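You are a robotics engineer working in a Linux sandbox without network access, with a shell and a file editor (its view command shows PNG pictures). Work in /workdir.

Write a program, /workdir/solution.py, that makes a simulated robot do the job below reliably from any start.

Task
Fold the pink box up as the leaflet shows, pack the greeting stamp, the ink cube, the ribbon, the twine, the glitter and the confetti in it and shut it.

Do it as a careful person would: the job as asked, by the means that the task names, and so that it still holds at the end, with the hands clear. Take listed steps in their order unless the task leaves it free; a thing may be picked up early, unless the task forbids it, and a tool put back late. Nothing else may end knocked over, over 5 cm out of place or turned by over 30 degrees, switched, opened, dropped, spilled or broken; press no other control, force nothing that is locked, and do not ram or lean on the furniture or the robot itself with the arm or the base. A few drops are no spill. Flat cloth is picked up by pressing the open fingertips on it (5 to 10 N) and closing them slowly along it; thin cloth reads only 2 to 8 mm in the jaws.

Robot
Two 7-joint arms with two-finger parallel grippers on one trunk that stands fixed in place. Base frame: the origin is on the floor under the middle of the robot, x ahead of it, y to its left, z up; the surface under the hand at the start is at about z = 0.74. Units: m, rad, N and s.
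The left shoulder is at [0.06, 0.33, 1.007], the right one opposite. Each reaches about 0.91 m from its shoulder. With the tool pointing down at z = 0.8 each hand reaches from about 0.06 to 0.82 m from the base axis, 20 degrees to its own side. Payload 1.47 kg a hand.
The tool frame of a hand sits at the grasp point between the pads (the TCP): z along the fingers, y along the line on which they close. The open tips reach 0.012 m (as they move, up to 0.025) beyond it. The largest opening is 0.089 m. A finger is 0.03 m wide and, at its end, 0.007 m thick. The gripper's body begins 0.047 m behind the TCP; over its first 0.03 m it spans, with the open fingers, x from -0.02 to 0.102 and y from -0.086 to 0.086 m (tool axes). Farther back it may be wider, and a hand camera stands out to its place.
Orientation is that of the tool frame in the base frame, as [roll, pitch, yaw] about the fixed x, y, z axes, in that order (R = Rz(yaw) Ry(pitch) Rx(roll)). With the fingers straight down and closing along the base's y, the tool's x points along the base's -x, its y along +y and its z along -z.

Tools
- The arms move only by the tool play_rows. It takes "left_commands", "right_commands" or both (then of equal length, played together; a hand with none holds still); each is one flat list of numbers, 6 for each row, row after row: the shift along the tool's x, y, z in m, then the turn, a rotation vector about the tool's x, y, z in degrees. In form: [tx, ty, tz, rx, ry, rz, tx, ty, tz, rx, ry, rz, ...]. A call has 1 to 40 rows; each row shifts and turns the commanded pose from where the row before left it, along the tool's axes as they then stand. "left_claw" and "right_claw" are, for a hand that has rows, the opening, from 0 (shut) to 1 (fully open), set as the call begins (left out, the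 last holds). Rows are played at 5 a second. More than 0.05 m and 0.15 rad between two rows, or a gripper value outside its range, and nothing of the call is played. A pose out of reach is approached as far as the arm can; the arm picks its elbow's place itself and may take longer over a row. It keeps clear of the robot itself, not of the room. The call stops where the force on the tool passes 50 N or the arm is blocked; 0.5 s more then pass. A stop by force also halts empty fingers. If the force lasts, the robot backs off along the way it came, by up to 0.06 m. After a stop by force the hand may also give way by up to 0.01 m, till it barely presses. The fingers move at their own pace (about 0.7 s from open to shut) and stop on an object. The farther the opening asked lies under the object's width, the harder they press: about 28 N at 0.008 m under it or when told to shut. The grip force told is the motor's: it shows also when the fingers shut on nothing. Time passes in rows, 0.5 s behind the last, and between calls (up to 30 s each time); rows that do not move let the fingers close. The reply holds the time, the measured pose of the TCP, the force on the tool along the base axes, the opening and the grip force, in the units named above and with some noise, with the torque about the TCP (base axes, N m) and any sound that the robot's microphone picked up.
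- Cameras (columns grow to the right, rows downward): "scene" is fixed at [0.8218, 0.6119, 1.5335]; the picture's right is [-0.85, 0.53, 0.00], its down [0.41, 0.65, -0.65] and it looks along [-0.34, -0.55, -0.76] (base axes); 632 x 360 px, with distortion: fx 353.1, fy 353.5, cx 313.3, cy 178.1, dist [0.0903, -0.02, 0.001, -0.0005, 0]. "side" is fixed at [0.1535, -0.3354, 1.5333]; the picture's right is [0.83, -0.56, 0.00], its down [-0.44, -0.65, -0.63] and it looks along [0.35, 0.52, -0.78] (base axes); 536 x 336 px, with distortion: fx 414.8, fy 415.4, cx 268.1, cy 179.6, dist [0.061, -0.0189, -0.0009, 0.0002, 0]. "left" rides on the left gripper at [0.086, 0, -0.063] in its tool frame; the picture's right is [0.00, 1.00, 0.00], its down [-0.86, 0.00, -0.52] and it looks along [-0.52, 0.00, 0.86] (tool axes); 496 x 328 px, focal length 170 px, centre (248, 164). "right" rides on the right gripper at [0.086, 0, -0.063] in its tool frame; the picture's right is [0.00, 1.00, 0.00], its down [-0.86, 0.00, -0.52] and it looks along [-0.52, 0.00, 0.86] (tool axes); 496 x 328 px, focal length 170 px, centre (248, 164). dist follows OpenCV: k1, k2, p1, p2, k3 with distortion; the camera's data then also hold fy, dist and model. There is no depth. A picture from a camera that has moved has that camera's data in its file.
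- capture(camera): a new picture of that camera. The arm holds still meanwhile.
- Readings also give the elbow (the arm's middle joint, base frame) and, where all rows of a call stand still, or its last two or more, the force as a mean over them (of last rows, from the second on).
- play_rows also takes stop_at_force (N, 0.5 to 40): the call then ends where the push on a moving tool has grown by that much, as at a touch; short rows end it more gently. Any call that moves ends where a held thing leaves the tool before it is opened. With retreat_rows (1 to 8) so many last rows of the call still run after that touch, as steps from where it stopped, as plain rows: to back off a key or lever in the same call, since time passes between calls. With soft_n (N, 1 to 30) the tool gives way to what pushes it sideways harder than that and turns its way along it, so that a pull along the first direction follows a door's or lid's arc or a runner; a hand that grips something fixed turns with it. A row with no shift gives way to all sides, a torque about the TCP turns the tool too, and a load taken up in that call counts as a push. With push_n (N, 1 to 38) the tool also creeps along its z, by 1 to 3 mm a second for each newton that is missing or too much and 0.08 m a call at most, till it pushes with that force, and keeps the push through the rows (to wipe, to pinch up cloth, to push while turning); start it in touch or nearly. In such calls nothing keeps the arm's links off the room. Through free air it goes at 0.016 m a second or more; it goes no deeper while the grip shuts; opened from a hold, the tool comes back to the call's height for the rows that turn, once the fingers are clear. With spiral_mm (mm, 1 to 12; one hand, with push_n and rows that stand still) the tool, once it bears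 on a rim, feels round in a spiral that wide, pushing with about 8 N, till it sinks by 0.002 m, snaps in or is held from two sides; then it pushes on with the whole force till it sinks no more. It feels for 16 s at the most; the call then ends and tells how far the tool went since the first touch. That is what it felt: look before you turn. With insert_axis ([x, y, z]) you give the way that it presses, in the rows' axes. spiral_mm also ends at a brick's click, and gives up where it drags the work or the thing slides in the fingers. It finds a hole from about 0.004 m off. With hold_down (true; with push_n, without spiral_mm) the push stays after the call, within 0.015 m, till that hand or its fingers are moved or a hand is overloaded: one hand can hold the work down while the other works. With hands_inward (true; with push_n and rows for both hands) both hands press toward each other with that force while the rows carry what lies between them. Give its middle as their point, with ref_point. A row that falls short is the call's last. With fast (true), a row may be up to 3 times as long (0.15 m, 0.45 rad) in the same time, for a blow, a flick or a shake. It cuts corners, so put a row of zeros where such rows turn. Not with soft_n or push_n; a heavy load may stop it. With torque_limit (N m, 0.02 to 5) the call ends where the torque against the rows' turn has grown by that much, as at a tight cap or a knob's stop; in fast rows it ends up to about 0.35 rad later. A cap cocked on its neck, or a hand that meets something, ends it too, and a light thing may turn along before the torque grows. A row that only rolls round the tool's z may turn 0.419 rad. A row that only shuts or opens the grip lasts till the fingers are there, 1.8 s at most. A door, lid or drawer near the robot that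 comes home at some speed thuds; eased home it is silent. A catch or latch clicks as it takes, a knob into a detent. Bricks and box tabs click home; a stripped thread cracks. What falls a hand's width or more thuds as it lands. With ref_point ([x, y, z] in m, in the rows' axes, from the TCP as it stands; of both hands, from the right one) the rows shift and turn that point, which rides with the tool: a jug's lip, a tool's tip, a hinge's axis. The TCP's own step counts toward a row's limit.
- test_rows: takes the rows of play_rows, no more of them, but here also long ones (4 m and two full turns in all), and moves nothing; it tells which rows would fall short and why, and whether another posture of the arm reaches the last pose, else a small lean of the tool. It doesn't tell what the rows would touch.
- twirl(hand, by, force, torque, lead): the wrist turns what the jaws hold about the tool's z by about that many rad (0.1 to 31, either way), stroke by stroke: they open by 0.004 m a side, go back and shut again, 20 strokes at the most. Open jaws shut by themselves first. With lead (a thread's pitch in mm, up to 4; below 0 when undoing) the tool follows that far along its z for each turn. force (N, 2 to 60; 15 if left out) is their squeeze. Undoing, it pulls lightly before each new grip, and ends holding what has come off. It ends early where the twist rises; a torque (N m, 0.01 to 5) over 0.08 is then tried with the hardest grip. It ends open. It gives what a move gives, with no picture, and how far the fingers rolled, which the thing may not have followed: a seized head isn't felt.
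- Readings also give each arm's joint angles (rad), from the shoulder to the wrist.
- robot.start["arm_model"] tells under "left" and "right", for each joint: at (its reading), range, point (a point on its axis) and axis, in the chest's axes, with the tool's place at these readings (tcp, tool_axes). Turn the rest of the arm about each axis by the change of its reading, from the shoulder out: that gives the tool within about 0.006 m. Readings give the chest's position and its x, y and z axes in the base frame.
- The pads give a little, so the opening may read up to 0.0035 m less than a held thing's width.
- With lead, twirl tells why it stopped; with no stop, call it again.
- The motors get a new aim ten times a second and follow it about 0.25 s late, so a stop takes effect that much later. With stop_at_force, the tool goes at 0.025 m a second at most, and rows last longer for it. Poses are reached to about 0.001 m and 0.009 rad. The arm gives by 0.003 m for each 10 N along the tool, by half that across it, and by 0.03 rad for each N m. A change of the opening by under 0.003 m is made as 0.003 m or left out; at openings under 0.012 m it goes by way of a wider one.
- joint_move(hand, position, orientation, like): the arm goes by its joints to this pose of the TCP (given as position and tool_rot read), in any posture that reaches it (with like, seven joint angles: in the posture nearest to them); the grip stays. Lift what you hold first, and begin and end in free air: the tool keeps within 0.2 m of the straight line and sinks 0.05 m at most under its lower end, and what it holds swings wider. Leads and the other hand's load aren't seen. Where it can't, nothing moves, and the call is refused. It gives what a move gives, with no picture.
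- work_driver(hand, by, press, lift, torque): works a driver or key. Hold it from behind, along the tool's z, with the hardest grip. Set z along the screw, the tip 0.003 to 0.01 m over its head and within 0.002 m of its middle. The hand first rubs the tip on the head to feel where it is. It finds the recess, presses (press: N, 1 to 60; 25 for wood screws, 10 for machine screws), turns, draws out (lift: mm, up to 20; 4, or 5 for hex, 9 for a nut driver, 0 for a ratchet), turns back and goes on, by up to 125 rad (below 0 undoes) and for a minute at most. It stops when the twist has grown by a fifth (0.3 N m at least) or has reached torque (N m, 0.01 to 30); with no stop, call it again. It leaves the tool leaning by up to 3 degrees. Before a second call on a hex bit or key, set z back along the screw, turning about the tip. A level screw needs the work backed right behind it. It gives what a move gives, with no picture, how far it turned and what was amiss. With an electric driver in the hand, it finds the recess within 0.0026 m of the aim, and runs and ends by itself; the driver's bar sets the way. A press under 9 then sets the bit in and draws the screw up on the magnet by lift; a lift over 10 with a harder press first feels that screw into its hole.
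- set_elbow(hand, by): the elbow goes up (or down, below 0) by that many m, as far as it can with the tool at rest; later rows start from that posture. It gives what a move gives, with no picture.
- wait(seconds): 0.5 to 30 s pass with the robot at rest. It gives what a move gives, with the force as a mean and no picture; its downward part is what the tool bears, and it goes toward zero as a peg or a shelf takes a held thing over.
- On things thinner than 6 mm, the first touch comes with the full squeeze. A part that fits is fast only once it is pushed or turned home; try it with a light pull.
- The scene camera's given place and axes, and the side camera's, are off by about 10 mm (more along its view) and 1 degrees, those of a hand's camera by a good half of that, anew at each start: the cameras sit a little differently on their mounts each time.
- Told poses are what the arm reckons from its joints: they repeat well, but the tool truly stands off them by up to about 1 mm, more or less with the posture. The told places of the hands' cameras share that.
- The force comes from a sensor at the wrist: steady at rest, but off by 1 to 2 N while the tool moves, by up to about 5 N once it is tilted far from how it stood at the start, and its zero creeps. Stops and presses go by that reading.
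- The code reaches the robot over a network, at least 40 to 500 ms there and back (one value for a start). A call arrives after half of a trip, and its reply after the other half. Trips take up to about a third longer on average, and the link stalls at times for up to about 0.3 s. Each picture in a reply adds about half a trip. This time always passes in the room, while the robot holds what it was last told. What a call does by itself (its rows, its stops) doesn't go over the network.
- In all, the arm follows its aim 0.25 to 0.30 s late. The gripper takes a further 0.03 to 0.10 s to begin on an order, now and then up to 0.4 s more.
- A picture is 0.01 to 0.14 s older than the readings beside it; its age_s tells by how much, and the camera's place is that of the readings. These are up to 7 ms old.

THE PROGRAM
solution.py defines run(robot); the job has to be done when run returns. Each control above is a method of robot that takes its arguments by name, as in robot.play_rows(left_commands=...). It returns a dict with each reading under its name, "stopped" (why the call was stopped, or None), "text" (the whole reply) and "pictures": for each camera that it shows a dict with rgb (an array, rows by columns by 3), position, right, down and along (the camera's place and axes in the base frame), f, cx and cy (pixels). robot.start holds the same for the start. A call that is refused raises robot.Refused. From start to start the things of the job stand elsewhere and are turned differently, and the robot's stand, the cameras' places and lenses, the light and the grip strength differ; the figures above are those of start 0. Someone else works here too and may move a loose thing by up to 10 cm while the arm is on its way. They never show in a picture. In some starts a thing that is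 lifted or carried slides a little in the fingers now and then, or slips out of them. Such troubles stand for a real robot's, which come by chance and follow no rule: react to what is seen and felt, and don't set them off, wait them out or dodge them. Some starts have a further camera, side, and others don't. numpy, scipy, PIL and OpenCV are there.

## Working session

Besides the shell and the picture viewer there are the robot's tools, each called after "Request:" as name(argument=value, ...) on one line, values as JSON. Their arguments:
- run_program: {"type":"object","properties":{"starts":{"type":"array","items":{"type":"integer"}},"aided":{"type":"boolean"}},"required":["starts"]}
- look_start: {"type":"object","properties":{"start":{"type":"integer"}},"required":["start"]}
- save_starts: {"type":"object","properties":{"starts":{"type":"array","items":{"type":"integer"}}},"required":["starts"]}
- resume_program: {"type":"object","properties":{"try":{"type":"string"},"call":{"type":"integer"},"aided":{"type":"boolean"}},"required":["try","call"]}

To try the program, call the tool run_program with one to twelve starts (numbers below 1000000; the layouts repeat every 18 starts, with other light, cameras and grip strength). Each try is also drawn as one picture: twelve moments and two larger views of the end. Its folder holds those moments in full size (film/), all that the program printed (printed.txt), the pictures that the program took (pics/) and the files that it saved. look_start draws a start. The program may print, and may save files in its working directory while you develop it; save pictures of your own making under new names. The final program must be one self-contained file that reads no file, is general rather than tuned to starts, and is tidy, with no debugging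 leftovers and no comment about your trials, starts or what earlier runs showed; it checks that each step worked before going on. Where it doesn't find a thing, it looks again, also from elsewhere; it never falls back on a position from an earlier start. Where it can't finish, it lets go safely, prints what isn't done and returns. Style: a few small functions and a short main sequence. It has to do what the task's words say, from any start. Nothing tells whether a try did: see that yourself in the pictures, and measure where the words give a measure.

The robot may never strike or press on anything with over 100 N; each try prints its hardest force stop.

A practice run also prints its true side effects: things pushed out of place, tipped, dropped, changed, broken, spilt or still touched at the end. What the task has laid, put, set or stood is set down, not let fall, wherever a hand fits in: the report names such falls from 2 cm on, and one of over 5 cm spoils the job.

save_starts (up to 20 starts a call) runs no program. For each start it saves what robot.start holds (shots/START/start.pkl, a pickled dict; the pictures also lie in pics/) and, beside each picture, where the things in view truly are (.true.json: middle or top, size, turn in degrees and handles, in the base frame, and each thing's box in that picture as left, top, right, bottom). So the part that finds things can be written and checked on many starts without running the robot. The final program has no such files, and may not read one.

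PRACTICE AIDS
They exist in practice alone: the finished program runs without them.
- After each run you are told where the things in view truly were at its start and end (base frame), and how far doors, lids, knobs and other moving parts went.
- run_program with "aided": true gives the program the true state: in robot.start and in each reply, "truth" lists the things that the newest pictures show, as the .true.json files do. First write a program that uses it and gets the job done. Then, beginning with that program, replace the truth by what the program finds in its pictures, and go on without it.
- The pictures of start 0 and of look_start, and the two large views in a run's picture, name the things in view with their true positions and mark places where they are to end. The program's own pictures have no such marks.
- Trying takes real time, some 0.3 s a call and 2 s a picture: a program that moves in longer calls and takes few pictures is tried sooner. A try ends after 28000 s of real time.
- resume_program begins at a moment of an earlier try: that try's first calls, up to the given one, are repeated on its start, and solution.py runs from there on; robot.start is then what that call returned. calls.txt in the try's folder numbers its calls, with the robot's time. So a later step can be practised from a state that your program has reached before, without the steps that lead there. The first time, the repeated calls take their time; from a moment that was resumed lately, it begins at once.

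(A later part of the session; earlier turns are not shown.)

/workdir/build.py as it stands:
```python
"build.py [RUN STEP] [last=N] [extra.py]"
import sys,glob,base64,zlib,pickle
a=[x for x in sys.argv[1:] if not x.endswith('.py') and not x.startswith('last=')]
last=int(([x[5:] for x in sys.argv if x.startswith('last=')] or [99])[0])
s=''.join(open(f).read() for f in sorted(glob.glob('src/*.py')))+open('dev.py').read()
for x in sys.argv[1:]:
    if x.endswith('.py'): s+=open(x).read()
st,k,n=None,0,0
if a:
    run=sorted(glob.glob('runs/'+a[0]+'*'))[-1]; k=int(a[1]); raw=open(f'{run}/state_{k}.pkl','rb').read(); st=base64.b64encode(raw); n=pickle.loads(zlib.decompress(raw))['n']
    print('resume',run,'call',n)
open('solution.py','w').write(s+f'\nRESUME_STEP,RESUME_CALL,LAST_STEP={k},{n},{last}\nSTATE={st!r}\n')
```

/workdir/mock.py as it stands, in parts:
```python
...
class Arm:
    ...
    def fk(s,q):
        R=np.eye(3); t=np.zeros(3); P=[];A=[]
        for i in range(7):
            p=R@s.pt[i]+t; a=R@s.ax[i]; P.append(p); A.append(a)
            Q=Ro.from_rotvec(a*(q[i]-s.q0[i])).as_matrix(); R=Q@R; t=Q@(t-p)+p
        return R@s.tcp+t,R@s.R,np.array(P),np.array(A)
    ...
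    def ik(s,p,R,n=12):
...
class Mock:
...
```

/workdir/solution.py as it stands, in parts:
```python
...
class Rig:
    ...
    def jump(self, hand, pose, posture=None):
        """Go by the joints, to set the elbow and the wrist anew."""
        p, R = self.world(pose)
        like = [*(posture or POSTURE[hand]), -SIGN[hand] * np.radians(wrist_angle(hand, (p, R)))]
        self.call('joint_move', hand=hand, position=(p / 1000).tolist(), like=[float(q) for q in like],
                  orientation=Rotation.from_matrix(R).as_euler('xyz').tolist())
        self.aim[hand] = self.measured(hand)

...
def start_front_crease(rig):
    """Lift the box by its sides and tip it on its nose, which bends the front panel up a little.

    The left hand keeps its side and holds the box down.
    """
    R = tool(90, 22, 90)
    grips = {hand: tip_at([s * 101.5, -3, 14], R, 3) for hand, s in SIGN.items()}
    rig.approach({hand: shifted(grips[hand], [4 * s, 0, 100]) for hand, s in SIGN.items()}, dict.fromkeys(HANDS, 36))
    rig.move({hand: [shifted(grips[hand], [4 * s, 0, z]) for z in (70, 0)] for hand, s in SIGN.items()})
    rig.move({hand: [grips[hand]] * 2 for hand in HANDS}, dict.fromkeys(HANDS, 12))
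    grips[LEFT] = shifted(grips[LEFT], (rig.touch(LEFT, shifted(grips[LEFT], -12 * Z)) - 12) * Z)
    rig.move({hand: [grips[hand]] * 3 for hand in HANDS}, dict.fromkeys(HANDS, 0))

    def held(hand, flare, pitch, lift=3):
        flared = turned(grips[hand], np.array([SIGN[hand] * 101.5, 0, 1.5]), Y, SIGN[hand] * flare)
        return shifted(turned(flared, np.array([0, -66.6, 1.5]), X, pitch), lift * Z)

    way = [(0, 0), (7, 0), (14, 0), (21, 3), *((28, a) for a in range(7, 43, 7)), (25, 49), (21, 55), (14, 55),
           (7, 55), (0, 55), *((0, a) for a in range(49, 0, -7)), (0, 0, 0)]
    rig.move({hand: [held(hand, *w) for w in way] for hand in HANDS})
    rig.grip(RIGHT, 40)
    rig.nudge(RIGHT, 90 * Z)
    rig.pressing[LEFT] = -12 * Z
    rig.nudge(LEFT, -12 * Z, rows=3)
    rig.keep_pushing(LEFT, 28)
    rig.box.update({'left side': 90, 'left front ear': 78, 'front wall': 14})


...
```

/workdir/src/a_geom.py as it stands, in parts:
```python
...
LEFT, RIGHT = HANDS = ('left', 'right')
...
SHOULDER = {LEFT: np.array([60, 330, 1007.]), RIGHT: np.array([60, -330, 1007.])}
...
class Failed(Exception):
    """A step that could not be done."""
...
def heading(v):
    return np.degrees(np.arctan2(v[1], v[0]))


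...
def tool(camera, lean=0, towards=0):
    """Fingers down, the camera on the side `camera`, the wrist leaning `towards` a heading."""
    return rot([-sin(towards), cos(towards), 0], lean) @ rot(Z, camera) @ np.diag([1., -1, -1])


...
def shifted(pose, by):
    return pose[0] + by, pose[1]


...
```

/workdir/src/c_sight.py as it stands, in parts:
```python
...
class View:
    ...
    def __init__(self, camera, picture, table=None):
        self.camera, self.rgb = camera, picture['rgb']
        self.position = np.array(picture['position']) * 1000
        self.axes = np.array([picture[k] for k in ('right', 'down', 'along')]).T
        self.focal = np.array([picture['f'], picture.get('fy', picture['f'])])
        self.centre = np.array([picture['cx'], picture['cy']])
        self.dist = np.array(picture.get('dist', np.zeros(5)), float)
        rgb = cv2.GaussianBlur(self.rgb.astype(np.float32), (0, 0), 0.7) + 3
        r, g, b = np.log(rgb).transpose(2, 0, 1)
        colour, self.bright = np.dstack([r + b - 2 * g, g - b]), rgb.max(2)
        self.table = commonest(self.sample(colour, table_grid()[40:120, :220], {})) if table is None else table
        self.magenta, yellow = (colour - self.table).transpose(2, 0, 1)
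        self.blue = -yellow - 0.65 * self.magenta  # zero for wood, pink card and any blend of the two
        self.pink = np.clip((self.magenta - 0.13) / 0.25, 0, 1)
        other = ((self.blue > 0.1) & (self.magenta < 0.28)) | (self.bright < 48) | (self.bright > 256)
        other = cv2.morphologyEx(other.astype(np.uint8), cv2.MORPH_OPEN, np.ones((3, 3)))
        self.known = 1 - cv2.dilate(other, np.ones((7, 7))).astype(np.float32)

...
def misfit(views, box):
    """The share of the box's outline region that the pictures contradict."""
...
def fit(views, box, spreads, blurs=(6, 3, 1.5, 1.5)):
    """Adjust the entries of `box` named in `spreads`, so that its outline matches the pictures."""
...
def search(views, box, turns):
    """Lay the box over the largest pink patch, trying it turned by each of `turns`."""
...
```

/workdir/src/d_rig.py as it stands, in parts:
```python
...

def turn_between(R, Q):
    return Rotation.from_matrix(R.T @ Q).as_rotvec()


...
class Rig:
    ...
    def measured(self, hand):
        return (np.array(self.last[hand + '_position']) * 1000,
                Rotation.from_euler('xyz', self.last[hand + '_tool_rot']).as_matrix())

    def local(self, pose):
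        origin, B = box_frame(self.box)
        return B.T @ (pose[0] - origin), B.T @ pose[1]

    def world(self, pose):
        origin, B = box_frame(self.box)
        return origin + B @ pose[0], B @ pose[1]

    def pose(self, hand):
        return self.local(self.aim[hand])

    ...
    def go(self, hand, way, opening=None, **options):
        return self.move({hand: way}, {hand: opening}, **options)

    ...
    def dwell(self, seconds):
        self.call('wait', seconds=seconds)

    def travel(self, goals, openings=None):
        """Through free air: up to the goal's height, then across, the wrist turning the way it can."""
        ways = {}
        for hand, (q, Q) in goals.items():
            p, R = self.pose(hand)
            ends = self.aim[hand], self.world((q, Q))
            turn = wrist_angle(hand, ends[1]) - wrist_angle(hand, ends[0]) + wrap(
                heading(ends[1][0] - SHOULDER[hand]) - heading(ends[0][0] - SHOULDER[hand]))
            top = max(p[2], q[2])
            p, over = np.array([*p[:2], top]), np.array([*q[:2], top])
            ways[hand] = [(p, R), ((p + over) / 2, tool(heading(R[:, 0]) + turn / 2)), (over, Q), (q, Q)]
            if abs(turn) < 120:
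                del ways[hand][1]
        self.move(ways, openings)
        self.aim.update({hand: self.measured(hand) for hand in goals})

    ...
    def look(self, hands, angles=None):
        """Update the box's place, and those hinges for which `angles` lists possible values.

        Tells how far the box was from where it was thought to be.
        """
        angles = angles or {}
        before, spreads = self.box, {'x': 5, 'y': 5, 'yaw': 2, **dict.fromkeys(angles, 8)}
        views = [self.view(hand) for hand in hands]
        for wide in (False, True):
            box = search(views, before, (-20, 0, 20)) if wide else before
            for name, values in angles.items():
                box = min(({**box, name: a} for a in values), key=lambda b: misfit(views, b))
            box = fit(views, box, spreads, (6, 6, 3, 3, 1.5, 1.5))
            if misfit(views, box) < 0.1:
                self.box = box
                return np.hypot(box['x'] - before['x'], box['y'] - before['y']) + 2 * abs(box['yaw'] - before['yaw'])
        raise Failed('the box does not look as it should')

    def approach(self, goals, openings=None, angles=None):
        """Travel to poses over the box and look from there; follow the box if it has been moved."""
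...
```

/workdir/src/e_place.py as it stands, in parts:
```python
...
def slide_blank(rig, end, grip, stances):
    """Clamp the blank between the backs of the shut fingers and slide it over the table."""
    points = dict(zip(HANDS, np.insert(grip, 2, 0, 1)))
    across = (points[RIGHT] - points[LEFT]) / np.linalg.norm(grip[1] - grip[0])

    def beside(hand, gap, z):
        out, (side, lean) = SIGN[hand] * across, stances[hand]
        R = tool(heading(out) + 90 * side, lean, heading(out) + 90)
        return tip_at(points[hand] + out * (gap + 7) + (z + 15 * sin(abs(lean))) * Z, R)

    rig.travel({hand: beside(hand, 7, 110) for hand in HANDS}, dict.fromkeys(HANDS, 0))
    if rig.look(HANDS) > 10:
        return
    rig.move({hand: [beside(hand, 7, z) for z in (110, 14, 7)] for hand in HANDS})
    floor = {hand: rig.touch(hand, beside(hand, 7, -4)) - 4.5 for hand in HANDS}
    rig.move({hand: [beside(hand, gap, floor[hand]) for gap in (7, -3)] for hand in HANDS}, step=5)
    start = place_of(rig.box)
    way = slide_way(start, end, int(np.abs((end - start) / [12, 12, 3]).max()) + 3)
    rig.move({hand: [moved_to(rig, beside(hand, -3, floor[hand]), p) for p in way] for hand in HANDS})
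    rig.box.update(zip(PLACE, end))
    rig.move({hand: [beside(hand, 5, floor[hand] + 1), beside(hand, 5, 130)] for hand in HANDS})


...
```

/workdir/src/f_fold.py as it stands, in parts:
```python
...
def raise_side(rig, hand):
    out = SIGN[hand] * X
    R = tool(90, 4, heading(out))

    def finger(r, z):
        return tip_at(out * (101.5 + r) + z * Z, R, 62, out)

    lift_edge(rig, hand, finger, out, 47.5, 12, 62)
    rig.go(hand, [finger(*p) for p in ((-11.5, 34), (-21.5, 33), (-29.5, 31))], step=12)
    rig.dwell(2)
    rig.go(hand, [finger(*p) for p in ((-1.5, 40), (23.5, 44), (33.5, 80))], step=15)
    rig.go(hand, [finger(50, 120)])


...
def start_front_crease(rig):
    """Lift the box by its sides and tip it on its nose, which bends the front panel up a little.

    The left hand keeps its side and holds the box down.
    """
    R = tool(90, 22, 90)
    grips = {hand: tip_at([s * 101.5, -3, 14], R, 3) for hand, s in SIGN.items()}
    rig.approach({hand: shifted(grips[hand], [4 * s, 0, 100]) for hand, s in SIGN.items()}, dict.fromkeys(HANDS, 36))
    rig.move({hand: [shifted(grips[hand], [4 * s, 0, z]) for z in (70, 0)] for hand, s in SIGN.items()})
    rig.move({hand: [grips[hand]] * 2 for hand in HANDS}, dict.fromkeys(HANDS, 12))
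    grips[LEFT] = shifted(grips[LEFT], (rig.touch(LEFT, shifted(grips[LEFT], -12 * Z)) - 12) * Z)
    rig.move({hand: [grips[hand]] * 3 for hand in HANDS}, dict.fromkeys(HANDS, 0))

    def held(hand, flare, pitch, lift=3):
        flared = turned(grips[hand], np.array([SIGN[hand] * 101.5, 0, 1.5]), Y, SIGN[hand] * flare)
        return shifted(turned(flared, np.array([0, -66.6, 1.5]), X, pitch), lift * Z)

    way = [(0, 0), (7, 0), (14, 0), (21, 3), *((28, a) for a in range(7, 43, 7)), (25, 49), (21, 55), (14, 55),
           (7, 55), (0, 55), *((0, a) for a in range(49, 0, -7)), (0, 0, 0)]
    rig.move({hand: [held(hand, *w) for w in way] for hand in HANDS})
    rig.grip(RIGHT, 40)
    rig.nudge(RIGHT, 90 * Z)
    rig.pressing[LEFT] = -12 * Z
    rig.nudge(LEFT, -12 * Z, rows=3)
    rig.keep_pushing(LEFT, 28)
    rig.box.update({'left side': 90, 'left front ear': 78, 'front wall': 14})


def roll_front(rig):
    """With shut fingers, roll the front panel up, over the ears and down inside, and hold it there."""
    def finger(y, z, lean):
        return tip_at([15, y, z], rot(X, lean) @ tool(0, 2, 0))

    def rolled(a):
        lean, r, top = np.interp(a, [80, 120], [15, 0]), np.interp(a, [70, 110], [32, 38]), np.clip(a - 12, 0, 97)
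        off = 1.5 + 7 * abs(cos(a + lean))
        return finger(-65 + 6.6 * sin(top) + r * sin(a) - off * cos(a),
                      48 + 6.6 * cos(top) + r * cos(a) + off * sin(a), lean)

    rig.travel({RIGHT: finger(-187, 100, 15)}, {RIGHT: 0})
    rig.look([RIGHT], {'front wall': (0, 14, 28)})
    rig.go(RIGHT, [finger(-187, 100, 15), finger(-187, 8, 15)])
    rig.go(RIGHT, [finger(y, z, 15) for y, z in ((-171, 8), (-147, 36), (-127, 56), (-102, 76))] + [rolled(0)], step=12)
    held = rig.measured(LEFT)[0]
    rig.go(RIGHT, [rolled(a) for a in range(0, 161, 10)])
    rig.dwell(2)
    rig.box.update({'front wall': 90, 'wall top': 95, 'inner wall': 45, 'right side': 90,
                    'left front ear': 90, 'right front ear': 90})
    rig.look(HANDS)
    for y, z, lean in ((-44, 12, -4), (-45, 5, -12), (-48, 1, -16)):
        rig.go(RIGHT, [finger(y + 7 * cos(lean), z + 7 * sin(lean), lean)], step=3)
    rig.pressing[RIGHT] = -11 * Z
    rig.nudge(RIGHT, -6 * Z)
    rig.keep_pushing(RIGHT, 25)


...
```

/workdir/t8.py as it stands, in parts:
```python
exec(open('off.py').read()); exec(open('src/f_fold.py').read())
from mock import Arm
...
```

```bash
cd /workdir; sed -n '/== 4/,$p' runs/042_start33/log.txt | cut -c1-200
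```

```text
== 4 start the front crease (call 112, t=175) at 454,185,-86 [-1,0|0]
113 L -106,-2,114 w36 q-0.1,0.2,0.2,2.1,0.0,1.3,0.1 R 105,-4,115 w36 q0.5,0.7,0.3,1.3,0.1,1.5,0.7
  look  114L  115R  d1 [0,-1|0] mis 0.009 0.2s
116 L -105,-4,14 R 107,-3,14
117 L -101,-3,14 w12 R 102,-4,13 w12 ls=84 rs=84 [1,-1|0]
118 L -101,-3,9 STOP
119 L -102,-3,9 w3 R 102,-3,13 w3 ls=90 rs=90 [0,-1|0]
120 L -102,-3,10 q-0.5,1.2,1.1,1.6,2.3,-1.4,-2.3 R 102,-3,15 F-1,0,4 q1.2,1.0,-0.8,1.3,0.8,1.5,0.2 fw=16 lfe=79 rfe=79
121 R 102,-3,14 w40 rfe=50 rs=73 [0,0|0]
122 R 102,-4,104 [0,1|1]
123 L -102,-2,8 e0,1,11 F-3,-3,22
124 L -102,-2,8 e0,1,11 F-3,-5,28
== 5 roll the front wall over (call 124, t=196) at 455,186,-86 [0,1|1]
125 R 15,-188,100 w0 q2.3,0.5,-1.2,2.1,0.4,0.7,2.4
  look  126R  d3 [-1,-1|0] mis 0.018 front wall:16 0.2s
127 R 15,-186,8
128 R 15,-73,86 fw=88 iw=5 lfe=90 rfe=90 wt=5 [1,1|0]
129 R 15,-31,19 e0,6,5 F-1,4,6 q1.5,0.8,-0.7,1.6,0.7,0.9,2.0 iw=50 rs=90 wt=98 [1,2|0]
130 wait [1,1|0]
  look  131L  132R  d3 [0,-2|0] mis 0.025 0.2s
133 R 15,-32,16 e0,4,4 F-1,2,4
134 R 16,-33,7 e1,5,3 F-1,2,4 iw=56
135 R 16,-35,4 e1,6,5 F1,2,7 iw=59
136 R 16,-35,4 e1,6,11 F4,0,16
137 R 16,-35,3 e1,6,10 F7,-3,25
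== 6 lock the front wall (call 137, t=218) at 460,185,-85 [0,-2|0]
138 L -102,-5,8 e0,1,-4 F0,3,-6 [-1,-2|0]
139 L -102,-6,9 e0,0,-3 w30
140 L -102,-7,36
141 L -102,-7,95
142 L -202,-46,204
143 L -175,-50,201 q-0.5,-0.5,0.3,2.5,0.3,1.2,1.3
144 L -82,-51,97 w46
  look  145L  d1 [0,-1|0] mis 0.032 0.1s
146 L -67,-51,11 q-0.3,0.0,0.5,2.7,0.3,0.4,1.6 [-1,-1|0]
147 L -67,-51,6 STOP
148 L -67,-55,6 F-3,-2,1 w28
149 L -67,-57,6 w25 iw=69 wt=92
150 L -67,-59,6 F-2,1,1 w21 iw=84 wt=82 [-1,0|0]
151 L -67,-61,6 F-1,1,2 w15 iw=102 wt=72
152 L -66,-63,6 F-2,-1,3 w9 iw=108
153 L -66,-63,6 w20 iw=102 wt=77
154 L -66,-58,7 w30
155 L -66,-57,71
156 L -66,-61,59 w0
157 L -66,-61,53 STOP
158 L -66,-60,53 F-1,-1,3 iw=98 wt=80 heard: click, click
159 L -66,-60,81
160 L -171,-60,170 q-0.4,-0.5,0.2,2.6,0.3,1.1,1.3
161 R 15,-36,4 e0,5,-3 F0,2,5 [0,-2|0]
162 R 16,-39,24 e0,2,-8
163 R 16,-40,85
== 7 raise the back wall (call 163, t=257) at 459,186,-85 [0,-2|0]
164 R 161,-60,170 q1.6,0.2,-0.9,2.0,0.2,1.0,2.1
165 L -100,-63,170
166 L -78,-64,115 w40
  look  167L  d3 [-1,0|-1] mis 0.010 0.1s
168 L -31,-62,16 q0.2,0.0,0.0,2.7,1.0,0.5,-2.2
169 L -31,-63,15 w10 [-1,1|0]
170 L -38,-124,16 [-7,-62|-2]
171 L -31,78,134 q-0.1,1.2,0.1,0.9,0.6,2.4,-1.0 bw=84 [0,8|0 t87]
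172 wait [0,7|0 t87]
173 L -30,-9,108 q-0.0,0.4,0.0,2.0,0.5,1.6,-1.5
174 L -30,-8,108 w35
175 L -64,45,156
== 8 crease the wings and the flap (call 175, t=282) at 395,185,-86 
176 L -129,150,201 R 190,-40,200
177 L -31,192,113 w0 q0.1,0.3,-0.1,2.0,0.4,0.9,1.5 R 149,194,130 q1.0,0.8,-0.7,1.2,0.5,1.3,0.3 bw=39 [1,2|1 t39]
  look  178L  179R  d5 [-1,0|0 t39] mis 0.042 0.2s
180 L -30,192,13
181 L -30,192,8 STOP
182 L -31,192,7 e1,6,12 F2,2,17
183 L -31,192,7 e1,6,11 F1,-5,29
  LOOK FAILED  184R  [-1,0|0 t39] mis 0.113
FAILED Failed('the box does not look as it should') 
```

```bash
cd /workdir; cat ov.py; python3 ov.py 042_start33 178,179,184 3
```

```text
"ov.py RUN n1,n2.. [cols] [raw]: overlay of the believed box on the looks"
import sys
exec(open('/workdir/off.py').read())
def rundir(run): return sorted(glob.glob('/workdir/runs/'+run+'*'))[-1]
def shot(run,n):
    c,p,box,ang,place,T,tab=pickle.load(open(rundir(run)+'/shot_%03d.pkl'%n,'rb')); return View(c,p,tab),box,ang,place,T
def pretty(im,text):
    im=im[::-1,::-1].copy(); im=np.clip(im*min(2,0.42/(im.mean()/255)),0,255).astype(np.uint8); cv2.putText(im,text,(3,14),0,0.5,(0,255,0),1); return im
if __name__=='__main__':
    ims=[]
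    for n in map(int,sys.argv[2].split(',')):
        v,box,*_=shot(sys.argv[1],n); ims.append(pretty(overlay(v,box) if len(sys.argv)<5 else v.rgb,'%d %s'%(n,v.camera)))
    sheet(ims,int(sys.argv[3]) if len(sys.argv)>3 else 3)
```

View /workdir/v/a.png

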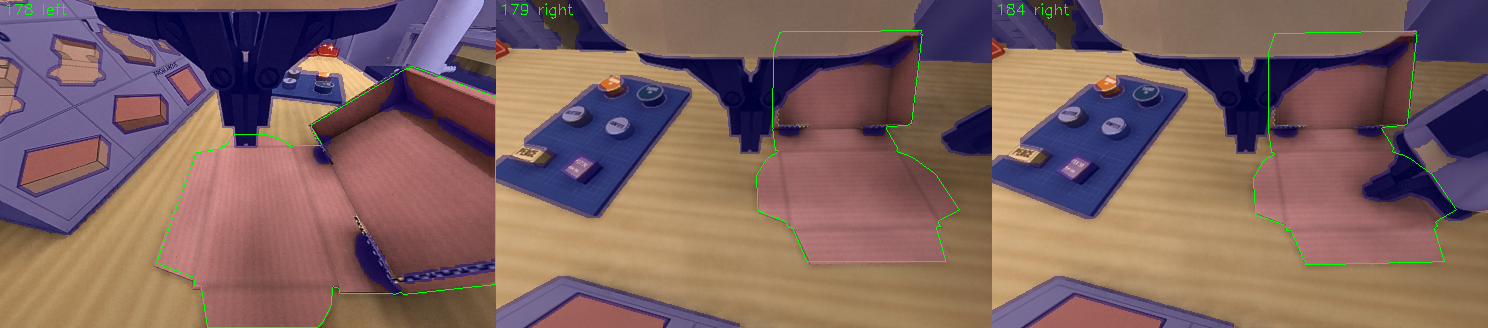

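```bash
cd /workdir; python3 - <<'E'
import re
def sub(f,a,b,n=1):
    s=open(f).read(); assert s.count(a)>=1,(f,a); open(f,'w').write(s.replace(a,b) if n==0 else s.replace(a,b,n))
sub('src/c_sight.py',"""        other = cv2.morphologyEx(other.astype""","""        down, right = (np.indices(other.shape) - self.centre[::-1, None, None]) / self.focal[0]
        other |= down > 0.6 + 0.4 * right ** 6  # the gripper's own body
        other = cv2.morphologyEx(other.astype""")
sub('src/d_rig.py',"""def turn_between(R, Q):""","""def within_reach(hand, pose):
    \"\"\"The pose, drawn in towards the shoulder if the arm is too short for it.\"\"\"
    wrist = pose[0] - 247 * pose[1][:, 2] - SHOULDER[hand]
    level = np.linalg.norm(wrist[:2])
    excess = level - 76 - np.sqrt(640 ** 2 - wrist[2] ** 2)
    return shifted(pose, -wrist * [1, 1, 0] * max(excess, 0) / level)


def turn_between(R, Q):""")
sub('src/d_rig.py',"""            ways[hand] = [(p, R), ((p + over) / 2, tool(heading(R[:, 0]) + turn / 2)), (over, Q), (q, Q)]
            if abs(turn) < 120:
                del ways[hand][1]
""","""            halfway = [((p + over) / 2, tool(heading(R[:, 0]) + turn / 2))] if abs(turn) > 120 else []
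            way = [(p, R), *halfway, (over, Q)]
            ways[hand] = [self.local(within_reach(hand, self.world(pose))) for pose in way] + [(q, Q)]
""")
sub('src/d_rig.py',"""        for wide in (False, True):
            box = search(views, before, (-20, 0, 20)) if wide else before
            for name, values in angles.items():
                box = min(({**box, name: a} for a in values), key=lambda b: misfit(views, b))
            box = fit(views, box, spreads, (6, 6, 3, 3, 1.5, 1.5))
            if misfit(views, box) < 0.1:
                self.box = box
                return np.hypot(box['x'] - before['x'], box['y'] - before['y']) + 2 * abs(box['yaw'] - before['yaw'])
        raise Failed('the box does not look as it should')
""","""
        def refined(box):
            for name, values in angles.items():
                box = min(({**box, name: a} for a in values), key=lambda b: misfit(views, b))
            return fit(views, box, spreads, (6, 6, 3, 3, 1.5, 1.5))

        box = refined(before)
        if misfit(views, box) > 0.06:
            moved = refined(search(views, before, (-20, 0, 20)))
            box = moved if misfit(views, moved) < 0.8 * misfit(views, box) else box
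        if misfit(views, box) > 0.18:
            raise Failed('the box does not look as it should')
        self.box = box
        return np.hypot(box['x'] - before['x'], box['y'] - before['y']) + 2 * abs(box['yaw'] - before['yaw'])
""")
sub('src/e_place.py',"beside(hand, 7, -4)) - 4.5 for","beside(hand, 7, -4)) - 3.5 for")
sub('src/e_place.py',"np.abs((end - start) / [12, 12, 3]).max()) + 3)","np.abs((end - start) / [8, 8, 2]).max()) + 3)")
sub('src/f_fold.py',"""((-11.5, 34), (-21.5, 33), (-29.5, 31))], step=12)
    rig.dwell(2)""","""((-11.5, 34), (-21.5, 33), (-28, 29), (-32, 24))], step=12)
    rig.dwell(4)""")
sub('src/f_fold.py',"""    held = rig.measured(LEFT)[0]
    rig.go(RIGHT, [rolled(a) for a in range(0, 161, 10)])
""","""    rig.go(RIGHT, [rolled(a) for a in range(0, 101, 10)])
    for _ in range(4):
        rig.go(RIGHT, [rolled(a) for a in (90, 80, 90, 100, 110, 100, 90, 100, 110)])  # the ears slip under the fold
        if not rig.go(RIGHT, [rolled(a) for a in range(110, 161, 5)], stop_at_force=12):
            break
        rig.go(RIGHT, [rolled(a) for a in (120, 110, 100)])
    else:
        raise Failed('an ear is in the way of the inner wall')
""")
E
cat x_mock.py x_truth.py | head -60; python3 build.py last=9 x_truth.py x_mock.py; python3 mock.py 1 | cut -c1-200 | tail -40
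```

```text
def _survey(rig):
    for hand, pose in survey_poses(rig, 0).items(): rig.jump(hand, pose)
    import glob,json
    vs=[]
    for f in sorted(glob.glob('/workdir/runs/037_start%d/pics/*.png'%(int(__import__('sys').argv[1])%18))):
        c=f.split('_')[-1][:-4]
        if c in HANDS and '000_' not in f:
            d=json.load(open(f[:-4]+'.json')); d['rgb']=cv2.imread(f)[:,:,::-1].copy(); vs.append(View(c,d))
    rig.box.update(zip(PLACE,rig.true_place())); rig.table=Table(vs,rig.box)
    for k in range(4): rig.travel(survey_poses(rig,k))
STEPS['find the flat box']=_survey
def _touch(s,hand,pose,force=2):
    s.go(hand,[shifted(pose,4*Z)],step=1.5); return 4
Dev.touch=_touch
_o=Dev.opening
Dev.opening=lambda s,h: 9.6 if _o(s,h)<1 and s.box['inner wall']>90 else _o(s,h)
_c=Dev.call
def _call(s,name,**a): _c(s,name,**a); s.clicks=2
Dev.call=_call
def find_item(rig,name):
    t=rig.T[name]; return rig.local((np.array(t['centre'])*1000,np.eye(3)))[0],t['yaw']-rig.box['yaw']
   joint_move left [-0.3 -0.5  0.3  2.   0.1  1.6 -2.8] err 0
   joint_move right [-0.3 -0.2  0.9  1.8  0.2  1.5 -2.6] err 0
   !! call 57: arms 52 q6 0.81 hands 14 ik 0 bodyz 71 
   !! call 82: arms 19 q6 -1.15 hands 99 ik 57 bodyz 31 [('left', [-3.0, -0.8, 3.1, 1.5, 3.1, -1.2, -3.0]), ('right', [1.1, 1.0, -0.7, 1.3, 0.7, 1.5, 0.3])]
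   !! call 85: arms 99 q6 -1.15 hands 91 ik 58 bodyz 22 [('left', [-3.0, -0.9, 3.1, 1.5, 3.1, -1.1, -3.0])]
   !! call 86: arms 100 q6 -1.13 hands 91 ik 58 bodyz 22 [('left', [-3.0, -0.9, 3.1, 1.5, 3.1, -1.1, -3.0])]
   !! call 96: arms 25 q6 1.32 hands 25 ik 0 bodyz 41 
   !! call 97: arms 24 q6 1.35 hands 25 ik 0 bodyz 35 
   !! call 98: arms 24 q6 1.35 hands 25 ik 0 bodyz 35 
   !! call 99: arms 23 q6 -1.16 hands 25 ik 58 bodyz 27 [('left', [-3.0, -0.8, 3.1, 1.5, 3.1, -1.2, -3.0])]
   !! call 100: arms 23 q6 -1.16 hands 25 ik 57 bodyz 37 [('left', [-3.0, -0.8, 3.1, 1.5, 3.1, -1.2, -3.0])]
   !! call 101: arms 22 q6 -1.20 hands 23 ik 55 bodyz 49 [('left', [-3.0, -0.8, 3.1, 1.5, 3.1, -1.2, -3.0])]
   !! call 102: arms 28 q6 -1.31 hands 18 ik 60 bodyz 92 [('left', [-3.0, -0.7, 3.0, 1.5, 3.1, -1.3, -3.0])]
   !! call 103: arms 58 q6 -1.43 hands 43 ik 62 bodyz 149 [('left', [-3.0, -0.4, 2.8, 1.7, 3.1, -1.4, -3.1])]
   joint_move left [-0.5 -0.5  0.2  2.5  0.3  1.2  1.3] err 0
   !! call 105: arms 24 q6 0.78 hands 33 ik 0 bodyz 143 
   !! call 106: arms 8 q6 0.40 hands 17 ik 0 bodyz 56 
   !! call 107: arms 24 q6 0.38 hands 16 ik 0 bodyz 50 
   !! call 115: arms 12 q6 0.54 hands 17 ik 0 bodyz 91 
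   !! call 116: arms 11 q6 0.63 hands 17 ik 0 bodyz 113 
   !! call 117: arms 11 q6 0.57 hands 17 ik 0 bodyz 99 
   !! call 118: arms 11 q6 0.64 hands 17 ik 0 bodyz 114 
   joint_move left [-0.4 -0.5  0.2  2.6  0.6  1.1 -2. ] err 0
DONE
sim time 389 calls 189 wall 495
```

```bash
cd /workdir; cat > t15.py <<'E'
import sys,numpy as np,runpy,io,contextlib
import mock
G=runpy.run_path('solution.py')
Rig,tool,tip_at,LEFT,RIGHT=[G[k] for k in('Rig','tool','tip_at','LEFT','RIGHT')]
class R2(Rig):
    def look(s,*a,**k): return 0
    def touch(s,hand,pose,force=2): s.go(hand,[G['shifted'](pose,4*G['Z'])],step=1.5); return 7
for place in [(446,184,-86),(462,187,-86),(480,230,-80)]:
  for q1,q3 in [(0.3,-0.2),(0,0.1),(-0.3,0.4),(-0.6,0.7),(-0.9,1.0),(-1.2,1.2),(0.6,-0.6),(1,-1)]:
    m=mock.Mock(1); rig=R2(m); rig.box.update(zip(G['PLACE'],place))
    rec=[]
    arm=m.arm['left']; ik=arm.ik
    def ik2(p,R,n=12):
        e=ik(p,R,n); rec.append(np.r_[arm.q,e,arm.fk(arm.q)[2][3][1]]); return e
    arm.ik=ik2
    f=io.StringIO()
    with contextlib.redirect_stdout(f):
        rig.jump(LEFT,tip_at([-130,0,130],tool(90)),[q1,0.1 if abs(q1)<.5 else .4,q3,2.2,0.1,1.1]); rig.jump(RIGHT,tip_at([130,0,130],tool(90)),[0.5,0.5,0.3,1.6,0,1.2])
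        G['start_front_crease'](rig)
    r=np.array(rec); print(place,q1,q3,'start',r[0,:7].round(1),'min q6 %.2f'%r[:,5].min(),'end',r[-1,:7].round(1),'err %.0f'%r[:,7].max(),'elbow y %.2f'%r[:,8].max(),'maxstep %.2f'%np.abs(np.diff(r[:,:7],axis=0)).max(),[l.split(':')[1][:10] for l in f.getvalue().split('\n') if '!!' in l][:1])
E
python3 t15.py
```

```text
(446, 184, -86) 0.3 -0.2 start [ 0.3 -0.2 -0.2  2.5 -0.1  0.9  0.2] min q6 -1.35 end [-0.5  1.2  1.   1.6  2.3 -1.3 -2.4] err 0 elbow y 0.44 maxstep 0.57 [' arms -0 q']
(446, 184, -86) 0 0.1 start [-0.  -0.2  0.1  2.5  0.   0.9  0.1] min q6 -1.35 end [-0.5  1.2  1.   1.6  2.3 -1.3 -2.4] err 0 elbow y 0.44 maxstep 0.46 [' arms 1 q6']
(446, 184, -86) -0.3 0.4 start [-0.3 -0.2  0.4  2.5  0.1  0.9  0. ] min q6 -1.34 end [-0.5  1.2  1.   1.6  2.3 -1.3 -2.4] err 0 elbow y 0.43 maxstep 0.35 [' arms 7 q6']
(446, 184, -86) -0.6 0.7 start [-0.7 -0.3  0.7  2.5  0.2  0.9 -0.1] min q6 0.13 end [-2.1 -0.7  2.1  2.1  0.7  1.2 -0.4] err 0 elbow y 0.44 maxstep 0.42 []
(446, 184, -86) -0.9 1.0 start [-0.9 -0.4  0.9  2.5  0.4  0.9 -0.2] min q6 -1.15 end [-3.  -0.9  3.1  1.5  3.1 -1.1 -3. ] err 60 elbow y 0.50 maxstep 1.51 [' arms 15 q']
(446, 184, -86) -1.2 1.2 start [-1.  -0.4  1.   2.5  0.4  0.9 -0.2] min q6 -1.15 end [-3.  -0.9  3.1  1.5  3.1 -1.1 -3. ] err 60 elbow y 0.52 maxstep 1.51 [' arms 15 q']
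(446, 184, -86) 0.6 -0.6 start [ 0.7 -0.3 -0.6  2.5 -0.2  0.9  0.3] min q6 -1.35 end [-0.5  1.2  1.   1.6  2.3 -1.3 -2.3] err 0 elbow y 0.44 maxstep 0.69 [' arms -1 q']
(446, 184, -86) 1 -1 start [ 1.  -0.4 -1.   2.5 -0.4  0.9  0.4] min q6 -1.42 end [ 2.6 -1.2 -2.   1.6  2.2 -1.4 -2.3] err 0 elbow y 0.51 maxstep 0.47 [' arms -53 ']
(462, 187, -86) 0.3 -0.2 start [ 0.3 -0.2 -0.2  2.4 -0.   0.9  0.1] min q6 -1.41 end [-0.5  1.2  1.   1.5  2.3 -1.4 -2.4] err 0 elbow y 0.45 maxstep 0.64 [' arms -24 ']
(462, 187, -86) 0 0.1 start [-0.  -0.2  0.1  2.4  0.   0.9  0.1] min q6 -1.41 end [-0.5  1.2  1.   1.5  2.3 -1.4 -2.4] err 0 elbow y 0.45 maxstep 0.54 [' arms -26 ']
(462, 187, -86) -0.3 0.4 start [-0.3 -0.2  0.4  2.4  0.1  0.9  0. ] min q6 -1.42 end [-0.5  1.2  1.   1.5  2.3 -1.4 -2.4] err 0 elbow y 0.45 maxstep 0.33 [' arms -28 ']
(462, 187, -86) -0.6 0.7 start [-0.7 -0.2  0.7  2.4  0.2  0.9 -0. ] min q6 -1.43 end [-0.5  1.2  1.1  1.5  2.3 -1.4 -2.4] err 0 elbow y 0.49 maxstep 0.51 [' arms -45 ']
(462, 187, -86) -0.9 1.0 start [-1.  -0.3  1.   2.4  0.3  0.9 -0.1] min q6 -1.19 end [-3.  -0.9  3.1  1.4  3.1 -1.2 -3. ] err 61 elbow y 0.51 maxstep 1.44 [' arms 13 q']
(462, 187, -86) -1.2 1.2 start [-1.1 -0.4  1.1  2.4  0.4  0.9 -0.2] min q6 -1.19 end [-3.  -0.9  3.1  1.4  3.1 -1.2 -3. ] err 61 elbow y 0.53 maxstep 1.43 [' arms 12 q']
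(462, 187, -86) 0.6 -0.6 start [ 0.7 -0.2 -0.6  2.4 -0.1  0.9  0.2] min q6 -1.41 end [-0.5  1.2  1.   1.5  2.3 -1.4 -2.4] err 0 elbow y 0.45 maxstep 0.83 [' arms -24 ']
(462, 187, -86) 1 -1 start [ 1.1 -0.3 -1.   2.4 -0.3  0.9  0.4] min q6 -1.46 end [ 2.6 -1.3 -2.   1.5  2.2 -1.4 -2.3] err 0 elbow y 0.53 maxstep 0.56 [' arms -66 ']
(480, 230, -80) 0.3 -0.2 start [ 0.2 -0.1 -0.3  2.4 -0.1  0.9  0.1] min q6 -1.43 end [-0.6  1.2  1.   1.5  2.3 -1.4 -2.4] err 0 elbow y 0.47 maxstep 0.64 [' arms 113 ']
(480, 230, -80) 0 0.1 start [-0.1 -0.1  0.   2.4  0.   0.9  0.1] min q6 -1.43 end [-0.6  1.2  1.   1.5  2.3 -1.4 -2.4] err 0 elbow y 0.47 maxstep 0.58 [' arms 113 ']
(480, 230, -80) -0.3 0.4 start [-0.4 -0.1  0.3  2.4  0.1  0.9  0.1] min q6 -1.44 end [-0.6  1.2  1.   1.5  2.3 -1.4 -2.4] err 0 elbow y 0.47 maxstep 0.39 [' arms 111 ']
(480, 230, -80) -0.6 0.7 start [-0.7 -0.2  0.6  2.4  0.1  0.9 -0. ] min q6 0.03 end [-2.2 -0.8  2.1  2.1  0.7  1.2 -0.4] err 0 elbow y 0.45 maxstep 0.51 [' arms 108 ']
(480, 230, -80) -0.9 1.0 start [-1.  -0.2  0.9  2.4  0.2  0.9 -0.1] min q6 -1.21 end [-3.1 -0.9  3.1  1.4  3.1 -1.2 -3. ] err 53 elbow y 0.51 maxstep 0.89 [' arms 102 ']
(480, 230, -80) -1.2 1.2 start [-1.2 -0.3  1.1  2.4  0.4  0.9 -0.2] min q6 -1.21 end [-3.1 -0.9  3.1  1.4  3.1 -1.2 -3. ] err 53 elbow y 0.54 maxstep 0.95 [' arms 96 q']
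(480, 230, -80) 0.6 -0.6 start [ 0.6 -0.2 -0.7  2.4 -0.1  0.9  0.2] min q6 -1.43 end [-0.6  1.2  1.   1.5  2.3 -1.4 -2.4] err 0 elbow y 0.47 maxstep 0.86 [' arms 113 ']
(480, 230, -80) 1 -1 start [ 1.  -0.3 -1.1  2.4 -0.3  0.9  0.4] min q6 -1.47 end [ 2.5 -1.3 -2.   1.5  2.2 -1.4 -2.3] err 0 elbow y 0.53 maxstep 0.59 [' arms 110 ']
```

```bash
cd /workdir; cat > t15.py <<'E'
import sys,numpy as np,runpy,io,contextlib
import mock
src=open('solution.py').read()
for lean in (22,30,35,40):
 G={}; exec(src.replace("R = tool(90, 22, 90)","R = tool(90, %d, 90)"%lean),G)
 Rig,tool,tip_at,LEFT,RIGHT=[G[k] for k in('Rig','tool','tip_at','LEFT','RIGHT')]
 class R2(Rig):
    def look(s,*a,**k): return 0
    def touch(s,hand,pose,force=2): s.go(hand,[G['shifted'](pose,4*G['Z'])],step=1.5); return 7
 for place in [(446,184,-86),(462,187,-86),(480,230,-80)]:
  for q1,q3 in [(0.2,-0.1),(-0.3,0.4),(-0.7,0.8)]:
    m=mock.Mock(1); rig=R2(m); rig.box.update(zip(G['PLACE'],place))
    rec=[]
    arm=m.arm['left']; ik=arm.ik
    def ik2(p,R,n=12):
        e=ik(p,R,n); rec.append(np.r_[arm.q,e,arm.fk(arm.q)[2][3][1]]); return e
    arm.ik=ik2
    f=io.StringIO()
    with contextlib.redirect_stdout(f):
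        rig.jump(LEFT,tip_at([-130,0,130],tool(90)),[q1,0.1 if abs(q1)<.5 else .4,q3,2.2,0.1,1.1]); rig.jump(RIGHT,tip_at([130,0,130],tool(90)),[0.5,0.5,0.3,1.6,0,1.2])
        G['start_front_crease'](rig)
    r=np.array(rec); print(lean,place,q1,'min q6 %.2f'%r[:,5].min(),'end',r[-1,:7].round(1),'err %.0f'%r[:,7].max(),'ey %.2f'%r[:,8].max(),'step %.2f'%np.abs(np.diff(r[:,:7],axis=0)).max(),[l.split(':')[1][:10] for l in f.getvalue().split('\n') if '!!' in l][:1])
E
python3 t15.py | tail -27
```

```text
30 (446, 184, -86) 0.2 min q6 0.00 end [-0.7  0.7  0.9  2.  -0.4  1.2  0.5] err 0 ey 0.44 step 0.50 [' arms 102 ']
30 (446, 184, -86) -0.3 min q6 0.12 end [-2.2 -0.8  2.2  2.   0.6  1.3 -0.3] err 0 ey 0.40 step 0.37 [' arms 80 q']
30 (446, 184, -86) -0.7 min q6 -0.06 end [-0.7  0.7  0.9  2.  -0.4  1.2  0.5] err 1 ey 0.48 step 1.09 [' arms 102 ']
30 (462, 187, -86) 0.2 min q6 -0.01 end [-2.3 -0.8  2.2  1.9  0.6  1.4 -0.3] err 0 ey 0.35 step 0.57 [' arms 80 q']
30 (462, 187, -86) -0.3 min q6 0.08 end [-2.2 -0.8  2.2  1.9  0.7  1.4 -0.4] err 0 ey 0.41 step 0.39 [' arms 79 q']
30 (462, 187, -86) -0.7 min q6 -0.07 end [-2.3 -0.8  2.2  1.9  0.6  1.4 -0.3] err 1 ey 0.48 step 1.20 [' arms 80 q']
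30 (480, 230, -80) 0.2 min q6 -0.02 end [-2.4 -0.8  2.2  1.9  0.7  1.4 -0.3] err 0 ey 0.36 step 0.62 [' arms 128 ']
30 (480, 230, -80) -0.3 min q6 0.06 end [-2.3 -0.8  2.2  1.9  0.7  1.4 -0.4] err 0 ey 0.42 step 0.41 [' arms 128 ']
30 (480, 230, -80) -0.7 min q6 -1.39 end [-3.1 -1.1  3.1  1.2  3.1 -1.4 -3. ] err 58 ey 0.48 step 1.51 [' arms 125 ']
35 (446, 184, -86) 0.2 min q6 0.15 end [-0.6  0.7  0.7  1.9 -0.3  1.3  0.4] err 0 ey 0.42 step 0.32 [' arms 103 ']
35 (446, 184, -86) -0.3 min q6 0.29 end [-2.3 -0.9  2.2  1.9  0.6  1.5 -0.3] err 0 ey 0.41 step 0.42 [' arms 97 q']
35 (446, 184, -86) -0.7 min q6 0.10 end [-2.3 -0.8  2.2  1.9  0.6  1.4 -0.3] err 0 ey 0.48 step 0.45 [' arms 87 q']
35 (462, 187, -86) 0.2 min q6 0.14 end [-0.5  0.7  0.7  1.8 -0.3  1.3  0.4] err 0 ey 0.41 step 0.35 [' arms 103 ']
35 (462, 187, -86) -0.3 min q6 0.24 end [-2.3 -0.9  2.2  1.8  0.7  1.5 -0.3] err 0 ey 0.41 step 0.41 [' arms 97 q']
35 (462, 187, -86) -0.7 min q6 0.10 end [-2.3 -0.9  2.2  1.8  0.6  1.5 -0.3] err 0 ey 0.48 step 0.47 [' arms 88 q']
35 (480, 230, -80) 0.2 min q6 0.13 end [-0.6  0.7  0.6  1.8 -0.3  1.3  0.4] err 0 ey 0.43 step 0.37 [' arms 135 ']
35 (480, 230, -80) -0.3 min q6 0.21 end [-2.4 -0.9  2.2  1.8  0.7  1.5 -0.4] err 0 ey 0.42 step 0.40 [' arms 135 ']
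35 (480, 230, -80) -0.7 min q6 0.09 end [-2.4 -0.9  2.2  1.8  0.7  1.5 -0.4] err 0 ey 0.49 step 0.57 [' arms 135 ']
40 (446, 184, -86) 0.2 min q6 0.28 end [-0.4  0.7  0.5  1.8 -0.2  1.4  0.3] err 0 ey 0.39 step 0.29 [' arms 111 ']
40 (446, 184, -86) -0.3 min q6 0.39 end [-2.3 -0.9  2.2  1.8  0.6  1.6 -0.4] err 0 ey 0.41 step 0.44 [' arms 105 ']
40 (446, 184, -86) -0.7 min q6 0.25 end [-2.3 -0.9  2.2  1.8  0.6  1.6 -0.3] err 0 ey 0.48 step 0.34 [' arms 94 q']
40 (462, 187, -86) 0.2 min q6 0.26 end [-0.3  0.7  0.5  1.7 -0.2  1.4  0.3] err 0 ey 0.38 step 0.32 [' arms 118 ']
40 (462, 187, -86) -0.3 min q6 0.35 end [-2.4 -1.   2.2  1.7  0.7  1.6 -0.4] err 0 ey 0.42 step 0.58 [' arms 116 ']
40 (462, 187, -86) -0.7 min q6 0.25 end [-2.4 -1.   2.2  1.7  0.6  1.6 -0.3] err 0 ey 0.48 step 0.33 [' arms 106 ']
40 (480, 230, -80) 0.2 min q6 0.25 end [-0.4  0.7  0.4  1.7 -0.1  1.4  0.3] err 0 ey 0.40 step 0.33 [' arms 144 ']
40 (480, 230, -80) -0.3 min q6 0.32 end [-0.7  0.9  0.8  1.7 -0.4  1.5  0.5] err 0 ey 0.46 step 0.47 [' arms 144 ']
40 (480, 230, -80) -0.7 min q6 0.24 end [-2.5 -1.   2.2  1.7  0.7  1.6 -0.4] err 0 ey 0.49 step 0.44 [' arms 144 ']
```

```bash
cd /workdir; python3 mock.py 4 | cut -c1-100 | head -12; sed -n '/== 4/,/== 5/p' runs/040_start22/log.txt | cut -c1-220
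```

```text
   joint_move left [-0.3 -0.5  0.3  2.   0.1  1.6 -2.8] err 0
   joint_move right [-0.3 -0.2  0.9  1.8  0.2  1.5 -2.6] err 0
   !! call 49: arms 49 q6 0.82 hands 14 ik 0 bodyz 71 
   !! call 74: arms -19 q6 -1.43 hands 99 ik 0 bodyz 31 
   !! call 87: arms 24 q6 1.18 hands 25 ik 0 bodyz 49 
   !! call 88: arms 13 q6 1.33 hands 25 ik 0 bodyz 41 
   !! call 89: arms 12 q6 1.36 hands 25 ik 0 bodyz 35 
   !! call 90: arms 12 q6 1.36 hands 25 ik 0 bodyz 35 
   !! call 91: arms 10 q6 -1.41 hands 25 ik 0 bodyz 27 
   !! call 92: arms 10 q6 -1.41 hands 25 ik 0 bodyz 37 
   !! call 93: arms 7 q6 -1.44 hands 23 ik 0 bodyz 49 
   !! call 94: arms 8 q6 -1.53 hands 18 ik 0 bodyz 92 
== 4 start the front crease (call 88, t=160) at 465,193,-88 [0,-1|0]
89 L -106,-2,114 w36 R 107,-3,115 w36 q0.5,0.8,0.3,1.2,0.0,1.5,0.7
  look  90L  91R  d1 [0,-2|0] mis 0.009 0.4s
92 L -106,-4,14 R 105,-3,15
93 L -102,-3,14 w12 R 102,-4,13 w12 ls=83 rs=84
94 L -102,-3,8 [0,-1|0] STOP
95 L -102,-3,9 w3 R 102,-3,14 w3 ls=90 rs=90
96 L -102,-3,9 q-0.5,1.2,1.0,1.4,2.4,-1.4,-2.5 R 101,-3,15 F0,0,3 q1.1,1.0,-0.7,1.2,0.8,1.5,0.3 fw=18 lfe=80 rfe=81
97 R 102,-4,14 w40 rfe=51 rs=73 [0,0|0]
98 R 102,-4,104
99 L -101,-3,8 e0,0,11 F-2,-5,23
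100 L -101,-3,8 e0,0,11 F-2,-5,28
== 5 roll the front wall over (call 100, t=184) at 466,193,-88 [0,0|0]
```

```bash
cd /workdir; python3 - <<'E'
def sub(f,a,b,n=1):
    s=open(f).read(); assert s.count(a)>=1,(f,a); open(f,'w').write(s.replace(a,b) if n==0 else s.replace(a,b,n))
sub('src/f_fold.py',"""    R = tool(90, 22, 90)
""","""    R = tool(90, 32, 90)
""")
sub('src/f_fold.py',"""    rig.approach({hand: shifted(grips[hand], [4 * s, 0, 100])""","""    rig.jump(LEFT, shifted(grips[LEFT], [-4, 0, 130]), [-0.1, 0.4, 0.2, 1.9, 0, 1.5])
    rig.approach({hand: shifted(grips[hand], [4 * s, 0, 100])""")
sub('src/f_fold.py',"tip_at([s * 101.5, -3, 14], R, 3)","tip_at([s * 101.5, -3, 16], R, 3)")
E
cat > ed.py <<'E'
def sub(f,a,b,n=1):
    f='/workdir/src/'+f if not f.startswith(('/','dev','src')) else f
    s=open(f).read(); assert s.count(a)>=1,(f,a); assert n==0 or s.count(a)==1,('many',f,a); open(f,'w').write(s.replace(a,b))
E
python3 build.py last=9 x_truth.py x_mock.py; for n in 4 1 3; do python3 mock.py $n | cut -c1-150 | grep -v "call \(10[5-9]\|1[1-9].\)" | tail -22; done
```

```text
   joint_move left [-0.3 -0.5  0.3  2.   0.1  1.6 -2.8] err 0
   joint_move right [-0.3 -0.2  0.9  1.8  0.2  1.5 -2.6] err 0
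   !! call 49: arms 49 q6 0.82 hands 14 ik 0 bodyz 71 
   joint_move left [-0.1  0.3  0.2  1.8  0.   1.6  0.1] err 0
   !! call 75: arms 81 q6 0.03 hands 99 ik 0 bodyz 11 
   !! call 78: arms 104 q6 1.33 hands 91 ik 0 bodyz 2 
   !! call 79: arms 107 q6 1.33 hands 91 ik 0 bodyz 2 
   !! call 92: arms 43 q6 1.33 hands 25 ik 0 bodyz 7 
   joint_move left [-0.5 -0.4  0.3  2.4  0.3  1.2  1.2] err 0
   !! call 98: arms 24 q6 0.77 hands 33 ik 0 bodyz 143 
   !! call 99: arms 8 q6 0.42 hands 17 ik 0 bodyz 56 
   !! call 100: arms 24 q6 0.39 hands 16 ik 0 bodyz 50 
   joint_move left [-0.4 -0.4  0.2  2.5  0.6  1.1 -2. ] err 0
DONE
sim time 371 calls 182 wall 442
   joint_move left [-0.3 -0.5  0.3  2.   0.1  1.6 -2.8] err 0
   joint_move right [-0.3 -0.2  0.9  1.8  0.2  1.5 -2.6] err 0
   !! call 57: arms 52 q6 0.81 hands 14 ik 0 bodyz 71 
   joint_move left [-0.1  0.3  0.2  1.9  0.   1.6  0.1] err 0
   !! call 83: arms 83 q6 0.03 hands 99 ik 0 bodyz 11 
   !! call 86: arms 104 q6 1.29 hands 91 ik 0 bodyz 2 
   !! call 87: arms 107 q6 1.29 hands 91 ik 0 bodyz 2 
   !! call 100: arms 43 q6 1.30 hands 25 ik 0 bodyz 7 
   joint_move left [-0.5 -0.5  0.2  2.5  0.3  1.2  1.3] err 0
   joint_move left [-0.4 -0.5  0.2  2.6  0.6  1.1 -2. ] err 0
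DONE
sim time 391 calls 190 wall 449
   joint_move left [-0.3 -0.5  0.3  2.   0.1  1.6 -2.8] err 0
   joint_move right [-0.3 -0.2  0.9  1.8  0.2  1.5 -2.6] err 0
   !! call 65: arms 27 q6 0.82 hands 14 ik 0 bodyz 71 
   joint_move left [-0.1  0.3  0.2  1.9  0.   1.5  0.1] err 0
   !! call 91: arms 82 q6 0.02 hands 99 ik 0 bodyz 11 
   !! call 94: arms 103 q6 1.28 hands 91 ik 0 bodyz 2 
   !! call 95: arms 106 q6 1.28 hands 91 ik 0 bodyz 2 
   joint_move left [-0.5 -0.5  0.2  2.5  0.3  1.2  1.3] err 0
   joint_move left [-0.4 -0.5  0.2  2.6  0.6  1.1 -2. ] err 0
DONE
sim time 412 calls 198 wall 626
```

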